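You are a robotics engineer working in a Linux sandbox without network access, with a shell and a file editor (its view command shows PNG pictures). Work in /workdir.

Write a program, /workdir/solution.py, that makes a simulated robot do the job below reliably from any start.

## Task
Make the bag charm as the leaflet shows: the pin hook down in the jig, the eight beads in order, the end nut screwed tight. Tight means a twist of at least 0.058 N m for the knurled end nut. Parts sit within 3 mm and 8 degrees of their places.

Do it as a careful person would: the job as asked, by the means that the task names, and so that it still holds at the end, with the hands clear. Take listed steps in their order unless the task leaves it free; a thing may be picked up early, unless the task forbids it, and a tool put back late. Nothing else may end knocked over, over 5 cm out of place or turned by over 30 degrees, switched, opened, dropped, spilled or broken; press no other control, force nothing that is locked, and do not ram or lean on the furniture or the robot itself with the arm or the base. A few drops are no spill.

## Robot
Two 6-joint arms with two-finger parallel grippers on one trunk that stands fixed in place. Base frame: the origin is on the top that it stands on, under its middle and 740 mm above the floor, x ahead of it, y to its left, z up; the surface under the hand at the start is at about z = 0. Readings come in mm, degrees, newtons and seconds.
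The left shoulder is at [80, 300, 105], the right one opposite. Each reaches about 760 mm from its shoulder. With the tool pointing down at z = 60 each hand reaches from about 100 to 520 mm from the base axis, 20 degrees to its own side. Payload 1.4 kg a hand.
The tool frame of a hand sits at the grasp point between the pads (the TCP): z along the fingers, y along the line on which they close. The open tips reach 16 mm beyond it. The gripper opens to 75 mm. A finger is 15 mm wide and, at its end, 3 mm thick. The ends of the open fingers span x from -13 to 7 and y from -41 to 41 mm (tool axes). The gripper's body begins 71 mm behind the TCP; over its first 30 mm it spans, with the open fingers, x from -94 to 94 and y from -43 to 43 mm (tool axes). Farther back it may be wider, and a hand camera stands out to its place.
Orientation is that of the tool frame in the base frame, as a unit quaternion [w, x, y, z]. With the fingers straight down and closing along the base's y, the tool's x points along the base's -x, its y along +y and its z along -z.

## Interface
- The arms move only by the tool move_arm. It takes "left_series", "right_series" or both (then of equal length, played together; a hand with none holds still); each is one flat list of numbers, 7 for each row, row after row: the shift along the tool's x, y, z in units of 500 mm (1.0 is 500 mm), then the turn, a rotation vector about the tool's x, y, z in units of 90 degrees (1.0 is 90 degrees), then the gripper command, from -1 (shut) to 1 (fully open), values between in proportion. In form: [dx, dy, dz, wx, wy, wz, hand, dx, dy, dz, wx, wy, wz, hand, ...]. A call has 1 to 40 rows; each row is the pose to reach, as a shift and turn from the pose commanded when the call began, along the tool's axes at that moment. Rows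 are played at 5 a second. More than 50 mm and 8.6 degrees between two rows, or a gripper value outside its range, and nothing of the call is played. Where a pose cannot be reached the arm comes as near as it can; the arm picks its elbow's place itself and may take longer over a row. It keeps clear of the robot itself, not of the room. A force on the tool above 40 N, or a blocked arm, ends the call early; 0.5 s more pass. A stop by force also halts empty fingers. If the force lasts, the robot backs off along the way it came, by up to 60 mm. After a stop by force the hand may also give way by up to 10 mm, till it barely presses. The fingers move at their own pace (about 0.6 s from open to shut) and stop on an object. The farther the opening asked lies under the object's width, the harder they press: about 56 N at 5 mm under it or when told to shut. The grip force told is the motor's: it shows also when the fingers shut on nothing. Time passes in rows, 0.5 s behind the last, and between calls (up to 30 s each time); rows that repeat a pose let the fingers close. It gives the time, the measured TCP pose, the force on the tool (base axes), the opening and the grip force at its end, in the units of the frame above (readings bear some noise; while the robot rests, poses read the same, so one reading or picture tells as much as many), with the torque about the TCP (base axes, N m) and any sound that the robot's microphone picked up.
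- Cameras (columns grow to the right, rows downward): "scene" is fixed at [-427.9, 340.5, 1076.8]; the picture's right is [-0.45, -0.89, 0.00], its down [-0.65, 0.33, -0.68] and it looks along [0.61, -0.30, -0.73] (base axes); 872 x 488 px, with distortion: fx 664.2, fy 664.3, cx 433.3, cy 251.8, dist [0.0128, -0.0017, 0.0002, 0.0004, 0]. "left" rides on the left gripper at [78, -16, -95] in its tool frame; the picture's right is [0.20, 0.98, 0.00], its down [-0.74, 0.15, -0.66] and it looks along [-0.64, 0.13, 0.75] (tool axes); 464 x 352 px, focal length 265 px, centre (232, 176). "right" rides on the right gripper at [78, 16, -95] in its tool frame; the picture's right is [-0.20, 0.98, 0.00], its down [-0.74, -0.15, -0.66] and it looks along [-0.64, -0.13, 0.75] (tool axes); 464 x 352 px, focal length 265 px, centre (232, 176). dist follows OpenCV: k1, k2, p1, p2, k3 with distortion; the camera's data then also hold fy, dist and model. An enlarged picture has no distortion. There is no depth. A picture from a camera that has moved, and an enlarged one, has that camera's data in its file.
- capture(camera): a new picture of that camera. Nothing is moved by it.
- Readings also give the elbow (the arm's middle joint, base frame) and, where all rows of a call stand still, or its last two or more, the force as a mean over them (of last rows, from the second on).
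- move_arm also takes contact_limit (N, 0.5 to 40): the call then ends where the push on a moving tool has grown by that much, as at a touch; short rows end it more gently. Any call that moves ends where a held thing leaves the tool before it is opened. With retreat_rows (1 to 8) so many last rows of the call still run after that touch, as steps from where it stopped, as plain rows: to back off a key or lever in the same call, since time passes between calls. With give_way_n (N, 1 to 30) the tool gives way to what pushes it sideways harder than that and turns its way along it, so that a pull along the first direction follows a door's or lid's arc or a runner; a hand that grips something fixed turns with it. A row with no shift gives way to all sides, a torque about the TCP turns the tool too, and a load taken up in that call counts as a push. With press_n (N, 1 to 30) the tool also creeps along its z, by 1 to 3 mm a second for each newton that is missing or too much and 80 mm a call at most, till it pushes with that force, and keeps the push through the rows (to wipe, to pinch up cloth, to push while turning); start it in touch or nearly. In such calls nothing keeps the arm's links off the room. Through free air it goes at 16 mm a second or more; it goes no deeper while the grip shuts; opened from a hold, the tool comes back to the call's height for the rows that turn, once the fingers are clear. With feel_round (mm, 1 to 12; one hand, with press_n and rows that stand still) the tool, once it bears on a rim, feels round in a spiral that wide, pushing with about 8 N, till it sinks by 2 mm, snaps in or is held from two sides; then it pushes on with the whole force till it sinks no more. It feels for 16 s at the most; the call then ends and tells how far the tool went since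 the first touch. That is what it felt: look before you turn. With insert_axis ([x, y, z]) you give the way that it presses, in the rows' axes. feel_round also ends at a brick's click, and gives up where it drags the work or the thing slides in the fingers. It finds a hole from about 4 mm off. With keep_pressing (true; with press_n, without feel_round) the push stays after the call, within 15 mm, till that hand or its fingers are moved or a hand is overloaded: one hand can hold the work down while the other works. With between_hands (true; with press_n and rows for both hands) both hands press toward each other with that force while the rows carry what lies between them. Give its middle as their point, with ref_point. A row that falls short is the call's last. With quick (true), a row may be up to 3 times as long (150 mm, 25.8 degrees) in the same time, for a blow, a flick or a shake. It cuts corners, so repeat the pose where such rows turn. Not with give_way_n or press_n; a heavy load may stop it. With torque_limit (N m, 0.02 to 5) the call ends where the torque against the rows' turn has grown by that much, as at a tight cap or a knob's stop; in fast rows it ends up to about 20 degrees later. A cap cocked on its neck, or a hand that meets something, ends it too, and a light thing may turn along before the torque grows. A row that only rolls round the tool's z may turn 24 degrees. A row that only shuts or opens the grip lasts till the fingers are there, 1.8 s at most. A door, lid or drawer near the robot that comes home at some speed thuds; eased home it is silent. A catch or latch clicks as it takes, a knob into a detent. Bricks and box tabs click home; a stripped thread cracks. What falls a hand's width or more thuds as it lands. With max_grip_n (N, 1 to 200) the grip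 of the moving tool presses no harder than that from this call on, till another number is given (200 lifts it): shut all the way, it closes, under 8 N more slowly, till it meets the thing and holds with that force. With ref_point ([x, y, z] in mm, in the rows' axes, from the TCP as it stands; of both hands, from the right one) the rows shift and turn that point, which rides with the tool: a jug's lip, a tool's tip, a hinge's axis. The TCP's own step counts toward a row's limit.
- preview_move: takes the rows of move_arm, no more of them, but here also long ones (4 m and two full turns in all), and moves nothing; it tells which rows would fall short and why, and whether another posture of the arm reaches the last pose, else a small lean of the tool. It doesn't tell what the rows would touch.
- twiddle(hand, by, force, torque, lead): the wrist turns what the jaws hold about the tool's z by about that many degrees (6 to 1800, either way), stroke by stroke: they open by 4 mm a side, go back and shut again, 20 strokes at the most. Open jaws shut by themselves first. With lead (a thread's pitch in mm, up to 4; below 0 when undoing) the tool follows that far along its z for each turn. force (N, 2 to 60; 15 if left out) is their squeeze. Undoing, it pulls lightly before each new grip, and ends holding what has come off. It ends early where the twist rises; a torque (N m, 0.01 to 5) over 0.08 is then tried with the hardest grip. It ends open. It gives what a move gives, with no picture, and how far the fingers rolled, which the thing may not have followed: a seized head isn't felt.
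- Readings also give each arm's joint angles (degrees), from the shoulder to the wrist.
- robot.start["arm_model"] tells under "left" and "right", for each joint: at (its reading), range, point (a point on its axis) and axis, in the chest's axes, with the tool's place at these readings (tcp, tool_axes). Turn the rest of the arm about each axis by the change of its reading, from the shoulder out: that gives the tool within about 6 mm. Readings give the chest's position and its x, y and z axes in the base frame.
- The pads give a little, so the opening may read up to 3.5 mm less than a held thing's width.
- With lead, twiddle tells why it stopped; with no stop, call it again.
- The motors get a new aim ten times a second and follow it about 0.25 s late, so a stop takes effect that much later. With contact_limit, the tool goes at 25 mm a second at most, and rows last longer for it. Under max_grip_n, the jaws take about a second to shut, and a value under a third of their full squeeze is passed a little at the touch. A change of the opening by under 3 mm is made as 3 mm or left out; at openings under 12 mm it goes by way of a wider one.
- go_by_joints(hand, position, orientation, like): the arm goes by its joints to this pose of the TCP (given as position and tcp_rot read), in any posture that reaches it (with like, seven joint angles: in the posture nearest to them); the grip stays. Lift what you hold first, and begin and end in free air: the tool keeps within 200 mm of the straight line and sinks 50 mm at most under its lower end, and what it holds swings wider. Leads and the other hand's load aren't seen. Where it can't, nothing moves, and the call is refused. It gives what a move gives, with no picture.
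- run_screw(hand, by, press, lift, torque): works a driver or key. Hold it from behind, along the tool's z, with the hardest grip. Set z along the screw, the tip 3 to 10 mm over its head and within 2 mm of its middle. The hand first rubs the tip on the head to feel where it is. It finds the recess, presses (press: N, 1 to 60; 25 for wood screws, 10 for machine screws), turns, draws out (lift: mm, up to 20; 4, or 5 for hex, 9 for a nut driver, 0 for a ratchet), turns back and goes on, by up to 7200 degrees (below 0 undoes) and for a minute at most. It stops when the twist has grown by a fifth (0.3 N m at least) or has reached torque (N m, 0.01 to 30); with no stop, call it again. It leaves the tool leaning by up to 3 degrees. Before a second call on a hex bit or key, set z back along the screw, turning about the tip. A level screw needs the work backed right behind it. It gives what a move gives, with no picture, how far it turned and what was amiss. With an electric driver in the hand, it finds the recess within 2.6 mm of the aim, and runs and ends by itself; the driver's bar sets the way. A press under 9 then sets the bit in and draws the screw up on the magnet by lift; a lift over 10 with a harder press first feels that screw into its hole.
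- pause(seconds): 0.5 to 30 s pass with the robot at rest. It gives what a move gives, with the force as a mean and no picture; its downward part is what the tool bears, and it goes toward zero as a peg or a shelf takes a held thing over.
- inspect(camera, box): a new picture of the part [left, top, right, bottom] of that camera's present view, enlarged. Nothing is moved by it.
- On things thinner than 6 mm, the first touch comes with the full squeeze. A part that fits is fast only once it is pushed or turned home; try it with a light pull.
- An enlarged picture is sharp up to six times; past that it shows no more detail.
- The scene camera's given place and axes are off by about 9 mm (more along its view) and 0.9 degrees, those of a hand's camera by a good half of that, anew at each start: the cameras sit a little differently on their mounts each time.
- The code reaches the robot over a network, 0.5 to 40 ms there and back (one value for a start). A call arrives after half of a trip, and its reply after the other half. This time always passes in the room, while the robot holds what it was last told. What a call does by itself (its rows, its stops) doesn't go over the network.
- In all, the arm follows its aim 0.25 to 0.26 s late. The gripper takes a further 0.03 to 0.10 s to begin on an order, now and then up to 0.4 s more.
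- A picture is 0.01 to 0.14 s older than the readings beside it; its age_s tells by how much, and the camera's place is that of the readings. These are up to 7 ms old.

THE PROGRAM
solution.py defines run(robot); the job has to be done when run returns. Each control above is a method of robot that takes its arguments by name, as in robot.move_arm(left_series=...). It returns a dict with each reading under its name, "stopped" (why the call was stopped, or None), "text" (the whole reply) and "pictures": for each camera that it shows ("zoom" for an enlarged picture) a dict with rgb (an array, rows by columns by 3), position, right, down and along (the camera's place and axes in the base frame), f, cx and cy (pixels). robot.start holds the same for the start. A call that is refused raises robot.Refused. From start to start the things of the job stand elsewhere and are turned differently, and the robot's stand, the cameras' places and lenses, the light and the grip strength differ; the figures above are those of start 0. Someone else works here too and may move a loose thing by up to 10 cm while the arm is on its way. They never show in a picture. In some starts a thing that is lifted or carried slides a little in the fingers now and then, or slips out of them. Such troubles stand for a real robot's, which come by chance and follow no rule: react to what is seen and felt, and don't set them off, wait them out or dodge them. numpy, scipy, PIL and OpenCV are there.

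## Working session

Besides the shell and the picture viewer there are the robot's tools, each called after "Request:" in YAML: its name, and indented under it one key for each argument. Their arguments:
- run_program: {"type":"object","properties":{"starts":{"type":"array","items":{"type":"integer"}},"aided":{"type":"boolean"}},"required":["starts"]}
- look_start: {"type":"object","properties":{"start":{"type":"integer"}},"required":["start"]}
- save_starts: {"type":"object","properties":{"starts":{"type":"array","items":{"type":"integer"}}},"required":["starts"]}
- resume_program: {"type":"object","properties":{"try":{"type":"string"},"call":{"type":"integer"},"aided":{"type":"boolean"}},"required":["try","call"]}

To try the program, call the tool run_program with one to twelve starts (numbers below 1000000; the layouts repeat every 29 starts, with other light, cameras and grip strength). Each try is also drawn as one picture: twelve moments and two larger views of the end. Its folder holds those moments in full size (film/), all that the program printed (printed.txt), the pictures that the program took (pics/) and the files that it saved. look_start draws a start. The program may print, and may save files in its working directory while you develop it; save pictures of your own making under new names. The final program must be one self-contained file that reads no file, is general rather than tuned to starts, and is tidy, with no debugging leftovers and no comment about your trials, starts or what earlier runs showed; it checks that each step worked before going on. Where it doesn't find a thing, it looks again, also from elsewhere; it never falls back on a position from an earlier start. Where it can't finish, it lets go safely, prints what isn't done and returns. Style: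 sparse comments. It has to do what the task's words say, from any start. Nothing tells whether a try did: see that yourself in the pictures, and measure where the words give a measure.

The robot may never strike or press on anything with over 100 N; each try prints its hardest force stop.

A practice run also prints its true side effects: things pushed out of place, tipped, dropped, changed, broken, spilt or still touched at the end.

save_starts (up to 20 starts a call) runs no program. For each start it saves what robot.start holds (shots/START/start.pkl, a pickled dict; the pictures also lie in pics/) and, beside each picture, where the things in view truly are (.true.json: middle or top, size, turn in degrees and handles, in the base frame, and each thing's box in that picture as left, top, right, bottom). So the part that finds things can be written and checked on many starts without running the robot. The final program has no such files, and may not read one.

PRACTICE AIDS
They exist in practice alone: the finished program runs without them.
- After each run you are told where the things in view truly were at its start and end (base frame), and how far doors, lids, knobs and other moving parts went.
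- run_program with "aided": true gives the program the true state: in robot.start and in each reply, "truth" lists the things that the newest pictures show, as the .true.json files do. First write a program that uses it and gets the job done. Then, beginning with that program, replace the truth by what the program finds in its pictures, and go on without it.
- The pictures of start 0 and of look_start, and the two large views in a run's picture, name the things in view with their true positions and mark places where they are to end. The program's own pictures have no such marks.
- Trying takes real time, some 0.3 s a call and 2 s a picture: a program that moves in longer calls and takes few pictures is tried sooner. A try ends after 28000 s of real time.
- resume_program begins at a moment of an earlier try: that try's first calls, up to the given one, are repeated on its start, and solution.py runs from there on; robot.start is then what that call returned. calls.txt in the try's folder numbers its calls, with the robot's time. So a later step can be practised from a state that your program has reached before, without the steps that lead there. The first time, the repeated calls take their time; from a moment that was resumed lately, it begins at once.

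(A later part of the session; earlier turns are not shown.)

View /workdir/tmp/o.png

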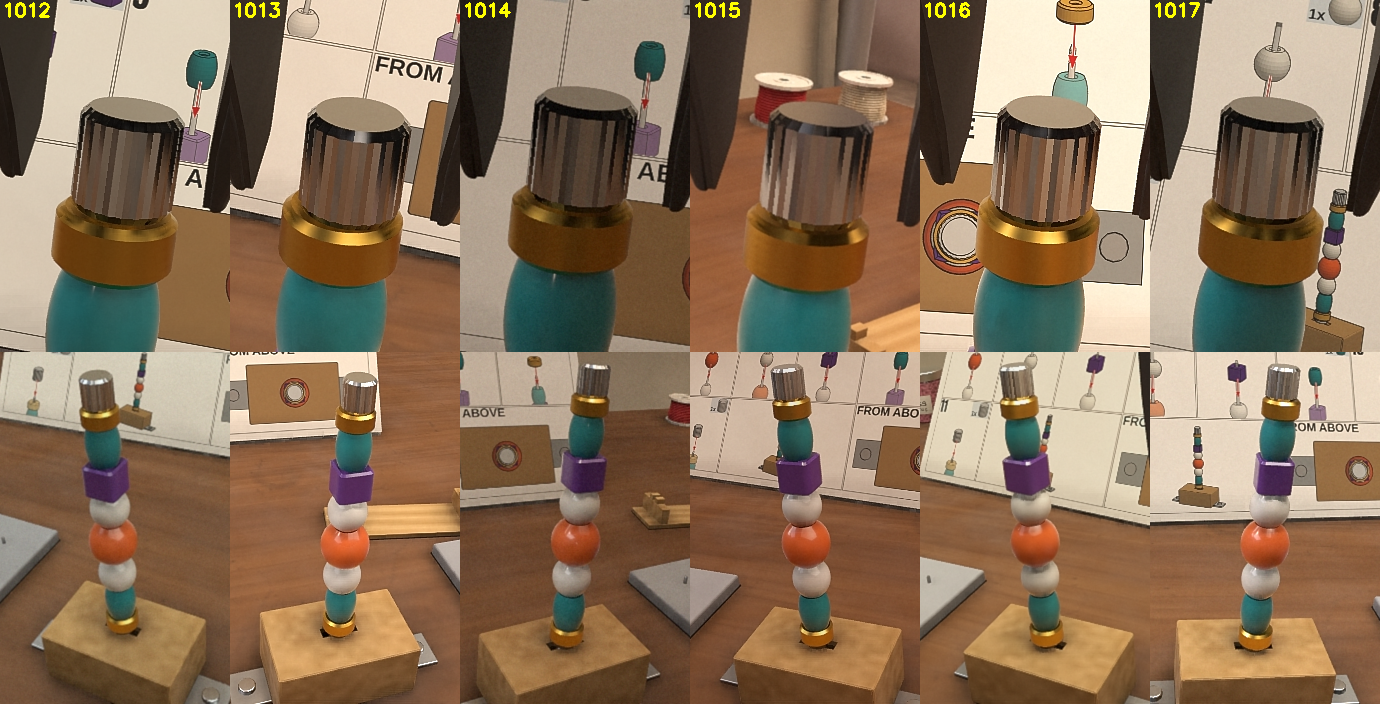

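```bash
cd /workdir && cat tmp/last.py; ls runs/059_start1015 runs/059_start1015/film; cat runs/059_start1015/printed.txt; ls runs/059_start1015/pics | wc -l
```

```text
import sys,glob,cv2,json,numpy as np,re
# per try: last whole-charm view and last nut close-up
ims=[]
for d in sorted(sum([glob.glob('/workdir/runs/'+a) for a in sys.argv[1:]],[])):
    C=[l.split() for l in open(d+'/calls.txt') if l[0].isdigit()]
    last_pause=max(int(c[0]) for c in C if c[-1]=='pause')
    P=sorted(glob.glob(d+'/pics/*_zoom.png'),key=lambda p:int(re.findall(r'(\d+)_zoom',p)[0]))
    after=[p for p in P if int(re.findall(r'(\d+)_zoom',p)[0])>last_pause]
    def f(p):
        j=json.load(open(p[:-3]+'json')); return j.get('f') or j.get('fx')
    col=[cv2.resize(cv2.imread(p),(464,352))[::-1,::-1][:,117:347].copy() for p in (after[0],min(after[1:],key=f))]
    cv2.putText(col[0],d.split('start')[-1],(2,16),0,.6,(0,255,255),2); ims.append(np.vstack(col))
cv2.imwrite('/workdir/tmp/o.png',np.hstack(ims))
runs/059_start1015:
calls.txt
film
film.png
pics
printed.txt
solution.py

runs/059_start1015/film:
00_0s.png
01_40s.png
02_103s.png
03_191s.png
04_273s.png
05_384s.png
06_477s.png
07_655s.png
08_898s.png
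09_1111s.png
10_1297s.png
11_1461s.png
Trying again, as the white bead does not go on the pin.
Trying again, as the purple bead does not go on the pin.
Trying again, as the purple bead does not go on the pin.
The nut is seated, and the twist has risen by 0.15 N m.
The charm is made.
934
```

```bash
cd /workdir; grep -n "def " src/job.py; awk '{print $NF}' runs/059_start1015/calls.txt | sort | uniq -c; head -5 runs/059_start1015/calls.txt
```

```text
9:def refit(bench, part, views):
25:def pull_off(bench, grasp, board, p, R):
55:def take(bench, grasp, board=None):
83:def check_held(grasp):
88:def release(bench, grasp, pose):
97:def carry(bench, grasp, goal):
111:def put_down(bench, grasp, goal):
118:def watches(bench, arm, target):
124:def anchored_view(bench, camera, middle, radius, shape, pose):
138:def spot_held(view, grasp, shape, guesses, swung=True):
151:def asideness(way, rays):
155:def measure(bench, grasp, middle, radius, anchor):
161:    def merit(way):
195:def beside_pin(bench, grasp):
210:def squared(kind, held, R):
217:def align(bench, grasp, goal, place, R, *what):
232:def lower(grasp, places, R, step=3.0):
241:def sweep(grasp, centre, yaw):
251:def charm_anchor(bench, height, depth):
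261:def anchor_under(bench, kind, place):
269:def confirm(bench, part, least=0.25):
288:def gauged_view(bench, arm, middle, radius):
301:def charm_views(bench, middle, radius):
305:    def merit(way):
316:def stance(bench, allowed=1.8):
333:def nudge(bench, grasp, anchor, pose, wanted):
347:def square_up(bench, cube):
369:def straighten(bench):
390:def nut_gap(bench, arm, expected):
412:def locate(bench, kind):
425:def restage(bench, part):
440:def fetch(bench, kind, goal):
455:def seat_of(bench, kind):
462:def leave(bench, grasp, pose):
470:def stand_pin(bench):
483:def over_tip(bench, grasp, goal, R):
492:def lift_off(bench, grasp):
500:def thread(bench, kind):
521:def start_nut(bench):
549:def sound_out(bench, grasp, yaws):
568:def grip_nut(grasp, place, yaw, squeeze):
579:def has_stalled(gaps, stride, turns):
586:def screw(bench):
612:def let_go(bench):
634:def recover(bench):
661:def take_stock(bench):
668:def steps_left(bench):
677:def work(bench):
702:def finish(bench):
     22 capture
    442 inspect
    665 move_arm
     18 pause
     29 preview_move
1 0.1 s inspect
2 3.0 s move_arm
3 5.8 s move_arm
4 5.8 s inspect
5 6.5 s inspect
```

Request:
run_program:
  starts: [1018,1019,1020,1021,1022,1023]

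```text
start 1018: the program ran to its end; ended at 1414 s after 1140 calls; force stops 0; side effects: none; picture: runs/060_start1018/film.png
truly, at the start (base frame, mm): charm pin middle [407.0, -92.0, 22.0], turned 0.0 degrees; gold disc bead middle [171.0, 127.0, 5.0], turned -6.0 degrees; teal barrel bead middle [300.0, -158.0, 10.0], turned 82.0 degrees; white round bead middle [239.0, 495.0, 9.0], turned 19.0 degrees; large orange bead middle [165.0, -11.0, 12.0], turned -17.0 degrees; white round bead middle [175.0, 266.0, 9.0], turned 80.0 degrees; purple cube bead middle [349.0, 214.0, 9.0], turned 98.0 degrees; teal barrel bead middle [416.0, 350.0, 10.0], turned 17.0 degrees; knurled end nut middle [190.0, -144.0, 8.0], turned 164.0 degrees; green cube bead middle [335.0, 395.0, 19.0], turned -90.0 degrees; bead board middle [305.0, 340.0, 8.0], turned -90.0 degrees; black barrel bead middle [275.0, 340.0, 20.0], turned -90.0 degrees; pin rest middle [408.0, -95.0, 13.0], turned -90.0 degrees; leaflet middle [653.0, 258.0, 133.0], turned -105.0 degrees; pink round bead middle [335.0, -40.0, 19.0], turned -90.0 degrees; bead board middle [305.0, -40.0, 8.0], turned -90.0 degrees
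truly, at the end (base frame, mm): gold disc bead middle [280.0, 150.0, 42.0], turned -40.0 degrees; teal barrel bead middle [280.0, 150.0, 152.0], turned 57.0 degrees; white round bead middle [280.0, 150.0, 75.0], turned -118.0 degrees; large orange bead middle [280.0, 151.0, 95.0], turned 71.0 degrees; white round bead middle [280.0, 150.0, 116.0], turned -109.0 degrees; purple cube bead middle [280.0, 150.0, 133.0], turned 177.0 degrees; teal barrel bead middle [280.0, 150.0, 56.0], turned -100.0 degrees; gold disc bead middle [280.0, 151.0, 166.0], turned -149.0 degrees; knurled end nut middle [280.0, 150.0, 178.0], turned 104.0 degrees; black barrel bead middle [275.0, 340.0, 20.0], turned -90.0 degrees; green cube bead middle [335.0, 395.0, 19.0], turned -90.0 degrees; bead board middle [305.0, 340.0, 8.0], turned -90.0 degrees
The nut is seated, and the twist has risen by 0.07 N m.
The charm is made.

start 1019: the program ran to its end; ended at 2289 s after 1383 calls; force stops 0; side effects: none; picture: runs/060_start1019/film.png
truly, at the start (base frame, mm): charm pin middle [428.0, -34.0, 22.0], turned -2.0 degrees; gold disc bead middle [241.0, 207.0, 5.0], turned -151.0 degrees; teal barrel bead middle [405.0, 166.0, 10.0], turned 170.0 degrees; white round bead middle [203.0, 403.0, 9.0], turned 9.0 degrees; large orange bead middle [134.0, -11.0, 12.0], turned 4.0 degrees; white round bead middle [373.0, 95.0, 9.0], turned 38.0 degrees; purple cube bead middle [172.0, 104.0, 9.0], turned 148.0 degrees; teal barrel bead middle [304.0, 300.0, 20.0], turned -38.0 degrees; gold disc bead middle [291.0, -139.0, 16.0], turned -95.0 degrees; knurled end nut middle [251.0, 47.0, 8.0], turned 66.0 degrees; bead board middle [345.0, 335.0, 8.0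], turned -88.0 degrees; black barrel bead middle [315.0, 334.0, 20.0], turned -88.0 degrees; green cube bead middle [373.0, 391.0, 19.0], turned -88.0 degrees; leaflet middle [614.0, 163.0, 133.0], turned -91.0 degrees; pink round bead middle [345.0, -79.0, 19.0], turned -82.0 degrees; bead board middle [316.0, -83.0, 8.0], turned -82.0 degrees
truly, at the end (base frame, mm): gold disc bead middle [280.0, 150.0, 42.0], turned -116.0 degrees; teal barrel bead middle [280.0, 150.0, 56.0], turned -117.0 degrees; white round bead middle [280.0, 150.0, 116.0], turned -131.0 degrees; large orange bead middle [280.0, 150.0, 95.0], turned 110.0 degrees; white round bead middle [280.0, 150.0, 75.0], turned 109.0 degrees; purple cube bead middle [279.0, 150.0, 133.0], turned -93.0 degrees; teal barrel bead middle [280.0, 150.0, 152.0], turned -64.0 degrees; gold disc bead middle [280.0, 150.0, 166.0], turned 64.0 degrees; knurled end nut middle [280.0, 150.0, 178.0], turned 132.0 degrees; black barrel bead middle [315.0, 334.0, 20.0], turned -88.0 degrees; green cube bead middle [373.0, 391.0, 19.0], turned -88.0 degrees; bead board middle [345.0, 335.0, 8.0], turned -88.0 degrees; bead board middle [319.0, -94.0, 8.0], turned -88.0 degrees
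Trying again, as the pin was not found.
Trying again, as the pin was not found.
The nut is seated, and the twist has risen by 0.17 N m.
The charm is made.

start 1020: the program ran to its end; ended at 1486 s after 1117 calls; force stops 0; side effects: none; picture: runs/060_start1020/film.png
truly, at the start (base frame, mm): charm pin middle [430.0, -129.0, 22.0], turned 5.0 degrees; gold disc bead middle [126.0, 272.0, 5.0], turned 5.0 degrees; teal barrel bead middle [142.0, 105.0, 10.0], turned 15.0 degrees; white round bead middle [99.0, -86.0, 9.0], turned 12.0 degrees; large orange bead middle [354.0, 90.0, 12.0], turned 102.0 degrees; white round bead middle [441.0, 193.0, 9.0], turned -86.0 degrees; purple cube bead middle [126.0, 206.0, 9.0], turned 173.0 degrees; teal barrel bead middle [416.0, 369.0, 8.0], turned -160.0 degrees; gold disc bead middle [466.0, 84.0, 5.0], turned -43.0 degrees; knurled end nut middle [182.0, 62.0, 8.0], turned 160.0 degrees; bead board middle [331.0, 329.0, 8.0], turned -89.0 degrees; green cube bead middle [360.0, 384.0, 19.0], turned -89.0 degrees; black barrel bead middle [301.0, 329.0, 20.0], turned -89.0 degrees; pin rest middle [431.0, -132.0, 13.0], turned -85.0 degrees; pink round bead middle [335.0, -90.0, 19.0], turned -90.0 degrees; bead board middle [305.0, -90.0, 8.0], turned -90.0 degrees
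truly, at the end (base frame, mm): charm pin middle [280.0, 100.0, 93.0], turned 92.0 degrees; gold disc bead middle [280.0, 101.0, 166.0], turned 113.0 degrees; teal barrel bead middle [280.0, 101.0, 56.0], turned -76.0 degrees; white round bead middle [280.0, 101.0, 116.0], turned 104.0 degrees; large orange bead middle [280.0, 101.0, 95.0], turned 125.0 degrees; white round bead middle [280.0, 100.0, 75.0], turned -62.0 degrees; purple cube bead middle [280.0, 101.0, 133.0], turned -92.0 degrees; teal barrel bead middle [280.0, 101.0, 152.0], turned 83.0 degrees; gold disc bead middle [280.0, 101.0, 41.0], turned 6.0 degrees; knurled end nut middle [280.0, 100.0, 178.0], turned -170.0 degrees; black barrel bead middle [301.0, 329.0, 20.0], turned -89.0 degrees; green cube bead middle [360.0, 384.0, 19.0], turned -89.0 degrees; bead board middle [331.0, 329.0, 8.0], turned -89.0 degrees; bead board middle [305.0, -90.0, 8.0], turned -90.0 degrees; pink round bead middle [335.0, -90.0, 19.0], turned -90.0 degrees
Trying again, as the teal part is not where it was.
The nut is seated, and the twist has risen by 0.08 N m.
Trying again, as the nut may have eased.
The nut is seated, and the twist has risen by 0.05 N m.
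The charm is made.

start 1021: the program ran to its end; ended at 1056 s after 799 calls; force stops 0; side effects: none; picture: runs/060_start1021/film.png
truly, at the start (base frame, mm): charm pin middle [446.0, -253.0, 22.0], turned 15.0 degrees; gold disc bead middle [313.0, 67.0, 15.0], turned 126.0 degrees; teal barrel bead middle [420.0, 34.0, 10.0], turned -36.0 degrees; white round bead middle [200.0, 209.0, 9.0], turned 91.0 degrees; large orange bead middle [381.0, -105.0, 12.0], turned -173.0 degrees; white round bead middle [210.0, -81.0, 9.0], turned -160.0 degrees; purple cube bead middle [426.0, 175.0, 9.0], turned -78.0 degrees; teal barrel bead middle [209.0, 3.0, 10.0], turned -151.0 degrees; gold disc bead middle [433.0, -90.0, 5.0], turned 113.0 degrees; knurled end nut middle [327.0, -24.0, 8.0], turned -45.0 degrees; pink round bead middle [335.0, -240.0, 19.0], turned -90.0 degrees; pin rest middle [447.0, -256.0, 13.0], turned -75.0 degrees; bead board middle [305.0, -240.0, 8.0], turned -90.0 degrees; green cube bead middle [335.0, 173.0, 19.0], turned -84.0 degrees; bead board middle [311.0, 115.0, 8.0], turned -84.0 degrees; black barrel bead middle [281.0, 112.0, 20.0], turned -84.0 degrees
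truly, at the end (base frame, mm): gold disc bead middle [280.0, -50.0, 166.0], turned 114.0 degrees; teal barrel bead middle [280.0, -50.0, 56.0], turned -65.0 degrees; white round bead middle [280.0, -50.0, 116.0], turned 73.0 degrees; large orange bead middle [279.0, -50.0, 95.0], turned 170.0 degrees; white round bead middle [280.0, -50.0, 75.0], turned -161.0 degrees; purple cube bead middle [280.0, -51.0, 133.0], turned -92.0 degrees; teal barrel bead middle [280.0, -50.0, 152.0], turned -156.0 degrees; gold disc bead middle [280.0, -50.0, 41.0], turned 94.0 degrees; knurled end nut middle [280.0, -50.0, 178.0], turned -44.0 degrees; bead board middle [305.0, -240.0, 8.0], turned -90.0 degrees; pink round bead middle [335.0, -240.0, 19.0], turned -90.0 degrees; green cube bead middle [335.0, 173.0, 19.0], turned -84.0 degrees; pin rest middle [445.0, -257.0, 13.0], turned -74.0 degrees; black barrel bead middle [281.0, 112.0, 20.0], turned -84.0 degrees; bead board middle [311.0, 115.0, 8.0], turned -84.0 degrees
The nut is seated, and the twist has risen by 0.06 N m.
The charm is made.

start 1022: the program ran to its end; ended at 1037 s after 799 calls; force stops 0; side effects: none; picture: runs/060_start1022/film.png
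truly, at the start (base frame, mm): charm pin middle [424.0, -208.0, 22.0], turned 14.0 degrees; gold disc bead middle [386.0, -93.0, 5.0], turned 2.0 degrees; teal barrel bead middle [408.0, -320.0, 10.0], turned 93.0 degrees; white round bead middle [142.0, 119.0, 9.0], turned 160.0 degrees; large orange bead middle [187.0, -178.0, 12.0], turned 38.0 degrees; white round bead middle [412.0, -38.0, 9.0], turned 105.0 degrees; purple cube bead middle [395.0, 163.0, 9.0], turned 175.0 degrees; teal barrel bead middle [215.0, 269.0, 10.0], turned -100.0 degrees; gold disc bead middle [276.0, -374.0, 5.0], turned -179.0 degrees; knurled end nut middle [344.0, -177.0, 18.0], turned -97.0 degrees; pink round bead middle [335.0, -240.0, 19.0], turned -90.0 degrees; pin rest middle [425.0, -211.0, 13.0], turned -76.0 degrees; bead board middle [305.0, -240.0, 8.0], turned -90.0 degrees; bead board middle [305.0, 140.0, 8.0], turned -90.0 degrees; black barrel bead middle [275.0, 140.0, 20.0], turned -90.0 degrees; leaflet middle [605.0, -129.0, 133.0], turned -98.0 degrees
truly, at the end (base frame, mm): charm pin middle [280.0, -50.0, 93.0], turned 89.0 degrees; white round bead middle [280.0, -50.0, 75.0], turned 70.0 degrees; large orange bead middle [280.0, -50.0, 95.0], turned 94.0 degrees; white round bead middle [280.0, -50.0, 116.0], turned 43.0 degrees; purple cube bead middle [280.0, -49.0, 133.0], turned 178.0 degrees; teal barrel bead middle [280.0, -50.0, 152.0], turned 173.0 degrees; gold disc bead middle [280.0, -50.0, 166.0], turned -43.0 degrees; knurled end nut middle [280.0, -50.0, 178.0], turned -65.0 degrees; bead board middle [305.0, -240.0, 8.0], turned -90.0 degrees; pink round bead middle [335.0, -240.0, 19.0], turned -90.0 degrees; green cube bead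 middle [335.0, 195.0, 19.0], turned -90.0 degrees; black barrel bead middle [275.0, 140.0, 20.0], turned -90.0 degrees; bead board middle [305.0, 140.0, 8.0], turned -90.0 degrees; pin rest middle [425.0, -211.0, 13.0], turned -76.0 degrees
Trying again, as the white part is not where it was.
The nut is seated, and the twist has risen by 0.12 N m.
The charm is made.

start 1023: the program ran to its end; ended at 1237 s after 962 calls; force stops 0; side effects: none; picture: runs/060_start1023/film.png
truly, at the start (base frame, mm): charm pin middle [328.0, -303.0, 22.0], turned 0.0 degrees; gold disc bead middle [304.0, -134.0, 5.0], turned 22.0 degrees; teal barrel bead middle [251.0, -154.0, 10.0], turned -70.0 degrees; white round bead middle [389.0, 20.0, 9.0], turned -146.0 degrees; large orange bead middle [91.0, -158.0, 12.0], turned 115.0 degrees; white round bead middle [101.0, -88.0, 9.0], turned -111.0 degrees; purple cube bead middle [90.0, -44.0, 9.0], turned 175.0 degrees; teal barrel bead middle [107.0, 33.0, 10.0], turned -175.0 degrees; gold disc bead middle [366.0, -118.0, 5.0], turned 90.0 degrees; knurled end nut middle [22.0, -197.0, 8.0], turned 11.0 degrees; pin rest middle [329.0, -306.0, 13.0], turned -90.0 degrees; leaflet middle [550.0, -214.0, 133.0], turned -94.0 degrees; pink round bead middle [235.0, -290.0, 19.0], turned -90.0 degrees; bead board middle [205.0, -290.0, 8.0], turned -90.0 degrees; sealed bead jar middle [630.0, 290.0, 40.0], turned -81.0 degrees; green cube bead middle [235.0, 145.0, 19.0], turned -90.0 degrees
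truly, at the end (base frame, mm): gold disc bead middle [181.0, -99.0, 166.0], turned 42.0 degrees; teal barrel bead middle [181.0, -99.0, 152.0], turned -92.0 degrees; white round bead middle [180.0, -100.0, 75.0], turned -130.0 degrees; large orange bead middle [181.0, -99.0, 95.0], turned 141.0 degrees; white round bead middle [180.0, -99.0, 116.0], turned -172.0 degrees; purple cube bead middle [181.0, -99.0, 133.0], turned 86.0 degrees; teal barrel bead middle [180.0, -100.0, 56.0], turned 80.0 degrees; gold disc bead middle [181.0, -99.0, 41.0], turned 125.0 degrees; knurled end nut middle [180.0, -99.0, 178.0], turned 106.0 degrees; bead board middle [205.0, -290.0, 8.0], turned -90.0 degrees; pink round bead middle [235.0, -290.0, 19.0], turned -90.0 degrees; pin rest middle [329.0, -306.0, 13.0], turned -90.0 degrees; green cube bead middle [235.0, 145.0, 19.0], turned -90.0 degrees; black barrel bead middle [175.0, 90.0, 20.0], turned -90.0 degrees; bead board middle [205.0, 90.0, 8.0], turned -90.0 degrees
Trying again, as the arm did not get to a pose.
The nut is seated, and the twist has risen by 0.07 N m.
The charm is made.
```

```bash
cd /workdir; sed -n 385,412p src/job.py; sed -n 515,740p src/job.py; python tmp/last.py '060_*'
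```

```text
        anchor = charm_anchor(bench, height, 35)[0], (crown, R)
        nudge(bench, grasp, anchor, (crown, axes_along(R[:, 2]) @ upright), (pin.at(height), upright))
    raise Trouble("the pin leans in the jig")


def nut_gap(bench, arm, expected):
    """The gap under the nut on the pin, as the arm's camera shows it; None if it does not."""
    top = bench.stack_top()
    place = bench.pin.at(top + expected + NUT.height / 2)
    view = anchored_view(bench, arm, place - 4 * UP, 26, *anchor_under(bench, NUT, place))
    fit = view and search(view, NUT.shape, [(place, bench.pin.R)], 7, [3, 3, 0.3, 0.03, 0.03, 0.03],
                          axes_along(unit(place - view.eye)), grain=0.3)
    if not fit or fit.score < 0.3:
        return None
    seen = meeting_point([view.eye, place], [unit(fit.p - view.eye), UP])
    return expected + (seen - place)[2] if norm((seen - place)[:2]) < 1.2 else None


# ----------------------------------------------------------------- the job

NUT_RESTS = 4.2     # the gap under the nut before its thread takes
PITCH = 0.5
NEARLY_SEATED = 1.3
NUT_GRIP, FIRM_GRIP = 32, 42    # N; at the firm one the pads slip on the nut at over twice the twist that counts as tight
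WRIST_FRICTION, TIGHT_TWIST = 0.06, 0.11    # N m; the twist that is asked for is 0.058


def locate(bench, kind):
    grasp.bring(last, R, step=6.0, tries=1)
    leave(bench, grasp, (seat, R))
    if kind.square:
        straighten(bench)


def start_nut(bench):
    """Sets the nut on the pin and gives it a first turn under a light push."""
    rest = bench.pin.at(bench.stack_top() + NUT_RESTS + NUT.height / 2)
    goal = onto_thread(bench, rest - 2 * UP)
    grasp = fetch(bench, NUT, goal)
    arm, R = grasp.arm, carry(bench, grasp, goal)[0]
    for _ in range(4):
        R = over_tip(bench, grasp, goal, R)
        lower(grasp, [rest + 3 * UP, rest], R, 2.0)
        grasp.part.placed = True    # the thread may have caught, and lifting the nut would then pull the pin out
        gaps = (nut_gap(bench, camera, NUT_RESTS) for camera in (arm, bench.other(arm))
                if camera is arm or watches(bench, camera, rest))
        gap = next((gap for gap in gaps if gap is not None), NUT_RESTS)
        if gap < NUT_RESTS + 3:
            break
        grasp.part.placed = False
        lift_off(bench, grasp)
    else:
        raise Trouble("the nut does not go on the pin")
    p, axes = arm.aimed_pose
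    centre, yaws = p + axes @ grasp.p - (gap - NUT_RESTS + 2) * UP, clear_turns(bench, grasp, rest - 2 * UP)
    if len(yaws):
        bench.make_room(arm, arm.reach(*grasp.tool(centre, spin(2, yaws)))[0], 10)
        sweep(grasp, centre, yaws[-1])
    leave(bench, grasp, seat_of(bench, NUT))
    straighten(bench)


def sound_out(bench, grasp, yaws):
    """Swings the open hand over the nut; gives where the seated nut's middle is for this arm, and the arm's sag."""
    arm, top, errors, sags = grasp.arm, bench.stack_top(), [], []
    above = grasp.part.p + 22 * UP
    anchor = anchor_under(bench, NUT, grasp.part.p)
    bench.park(bench.other(arm), arm.reach(*grasp.tool(above, spin(2, yaws)))[0])
    bench.travel(arm, arm.reach(*grasp.tool(above, spin(2, yaws[-1])))[0], 12.0, grip=grasp.opening)
    for yaw in np.linspace(yaws[-1], yaws[0], 4):
        sweep(grasp, above, yaw)
        sags.append(arm.aimed_pose[0] - arm.pose[0])
        view = anchored_view(bench, arm, bench.pin.at(top), 28, *anchor)
        if view:
            seen = Fit([view], *anchor, [8, 8, 8, 0.02, 0.02, 0.02]).p
            errors.append(arm.camera_pose(arm.joints)[0] - view.eye + seen - anchor[1][0])
    if len(errors) < 3:
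        raise Trouble("the top of the charm was not seen")
    return bench.pin.at(top + NUT.height / 2) + np.mean(errors, 0), np.mean(sags, 0)


def grip_nut(grasp, place, yaw, squeeze):
    """Shuts the fingers on the nut alone, going higher where they meet the wider bead under it."""
    for rise in (0, 2, 4):
        grasp.bring(place + rise * UP, spin(2, yaw), step=6.0, tolerance=1.2, tries=2)
        grasp.arm.set_grip(0, max_grip_n=squeeze)
        if NUT.width - 4 < grasp.arm.opening < NUT.width + 0.5:
            return rise
        grasp.arm.set_grip(grasp.opening)
    raise Trouble("the fingers do not shut on the nut")


def has_stalled(gaps, stride, turns):
    """Whether the nut has all but stopped sinking over so many turns; gaps has one entry, or None, for each stroke."""
    count = int(turns / stride) + 2
    seen = [(number, gap) for number, gap in enumerate(gaps[-count:]) if gap is not None]
    return len(gaps) >= count and len(seen) >= 0.8 * count and np.polyfit(*zip(*seen), 1)[0] > -0.3 * PITCH * stride


def screw(bench):
    """Runs the nut down stroke by stroke until it sits on the beads and the pads slip on it under a rise in twist."""
    nut = bench.charm()[-1]
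    grasp, yaws = crown_grasp(bench, nut, nut.p)
    arm, (seated, sag) = grasp.arm, sound_out(bench, grasp, yaws)
    gap, stride = NUT_RESTS / 2, (yaws[0] - yaws[-1]) / (2 * np.pi)
    gaps, free, seating = [], [], [0.0] * 3
    for stroke in range(int(20 / stride)):
        gaps.append(nut_gap(bench, arm, gap))
        gap = gap if gaps[-1] is None else max(gaps[-1], 0.0)
        twist, low = np.mean(seating[-3:]) - np.median(free + [WRIST_FRICTION] * 2), gap < NEARLY_SEATED
        if low and has_stalled(gaps, stride, 1.0 if twist > TIGHT_TWIST else 4.0):
            print(f"The nut is seated, and the twist has risen by {twist:.2f} N m.")
            bench.tight, nut.p = True, bench.pin.at(bench.stack_top() + NUT.height / 2)
            return arm.shift(RETREAT * UP)
        if gaps[-4:] == [None] * 4 or has_stalled(gaps, stride, 5):
            break
        seated = seated + grip_nut(grasp, seated + gap * UP, yaws[0], FIRM_GRIP if low else NUT_GRIP) * UP / 2
        centre = seated + sag + gap * UP
        sweep(grasp, centre - min(2 + 0.2 * stroke, 4) * (gap > NUT_RESTS - 1) * UP, yaws[-1])
        (seating if low else free).append(arm.twist(3 if low else 1))
        arm.set_grip(grasp.opening)
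        sweep(grasp, centre, yaws[0])
    raise Trouble("the nut does not run down the thread")


def let_go(bench):
    """Empties the hands and backs them off; a part that is not on the charm is put down."""
    grasp = bench.grasp
    if grasp and len(grasp.arm.load):
        arm, part = grasp.arm, grasp.part
        if part.placed or arm.opening < 0.8:
            return release(bench, grasp, grasp.held())
        grasp.width = arm.opening
        lift_off(bench, grasp)
        first, second = [onto_table(bench, part), back_home][::-1 if part.kind is PIN else 1]
        try:
            return put_down(bench, grasp, first)
        except Trouble:
            check_held(grasp)
            return put_down(bench, grasp, second)
    for arm in bench.arms.values():
        if arm.grip < 20:
            arm.set_grip(30)
        if bench.clearance(arm, arm.joints) < 12:
            arm.back_off(25)


def recover(bench):
    """After a mishap: frees the hands, stands the pin upright and finds the part that was handled last."""
    let_go(bench)
    part = bench.grasp and bench.grasp.part
    there = None
    if part:
        bench.remove(part)
        if norm((part.p - bench.jig[0])[:2]) < 70:
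            there = Pin(seat_of(bench, PIN)) if part.kind is PIN else Part(part.kind, seat_of(bench, part.kind))
            there.placed = True
            bench.add(there)
    try:
        for arm in bench.arms.values():
            bench.park(arm)
        if bench.charm() and (there is not bench.pin or stance(bench)):
            straighten(bench)
        if there and confirm(bench, there, 0.36):
            part = there = None
    finally:
        bench.remove(there)
    if part and part.kind is PIN:
        find_pin(bench, part.at(60) * [1, 1, 0])
    elif part:
        find_part(bench, part.kind, part.p * [1, 1, 0] + 10 * UP)
    bench.grasp = None


def take_stock(bench):
    survey(bench)
    for kind in [KINDS[name] for name in ORDER] + [NUT]:
        if sum(part.kind is kind for part in bench.parts) < kind.count:
            hunt(bench, kind, bench.views, None, 3)


def steps_left(bench):
    """What is still to do, as names and actions."""
    steps = [("the pin", stand_pin)]
    steps += [(f"the {name} bead", lambda bench, name=name: thread(bench, KINDS[name])) for name in ORDER]
    steps += [("setting the nut on", start_nut)]
    first = [("finding the things", take_stock)] * (bench.clutter is None)
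    return first + steps[len(bench.charm()):] + [("screwing the nut tight", screw)] * (not bench.tight)


def work(bench):
    """Does the steps in order and tries again after mishaps; gives the last mishap if it gives up."""
    mishaps, upset = [], False
    while True:
        steps = steps_left(bench)
        bench.setbacks = mishaps.count(len(steps))
        try:
            if upset:
                recover(bench)
                upset = False
            elif steps:
                steps[0][1](bench)
            else:
                straighten(bench)
                if bench.tight:
                    return None
                raise Trouble("the nut may have eased")
        except Exception as mishap:
            upset = True
            mishaps.append(len(steps))
            if bench.setbacks >= 9 or len(mishaps) > 40:
                return mishap
            print(f"Trying again, as {mishap}.")


def finish(bench):
    """Does the job, draws the hands back and tells how it went."""
    mishap = work(bench)
    parkings = [lambda bench, arm=arm: bench.park(arm) for arm in bench.arms.values()]
    for ending in ([let_go, let_go] if mishap else []) + parkings:
        try:
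            ending(bench)
        except Exception as trouble:
            print("A hand could not be drawn back:", trouble)
    if mishap:
        left = ", ".join(name for name, _ in steps_left(bench)) or "standing the pin upright"
        print(f"Not done: {left} ({mishap}).")
    else:
        print("The charm is made.")
```

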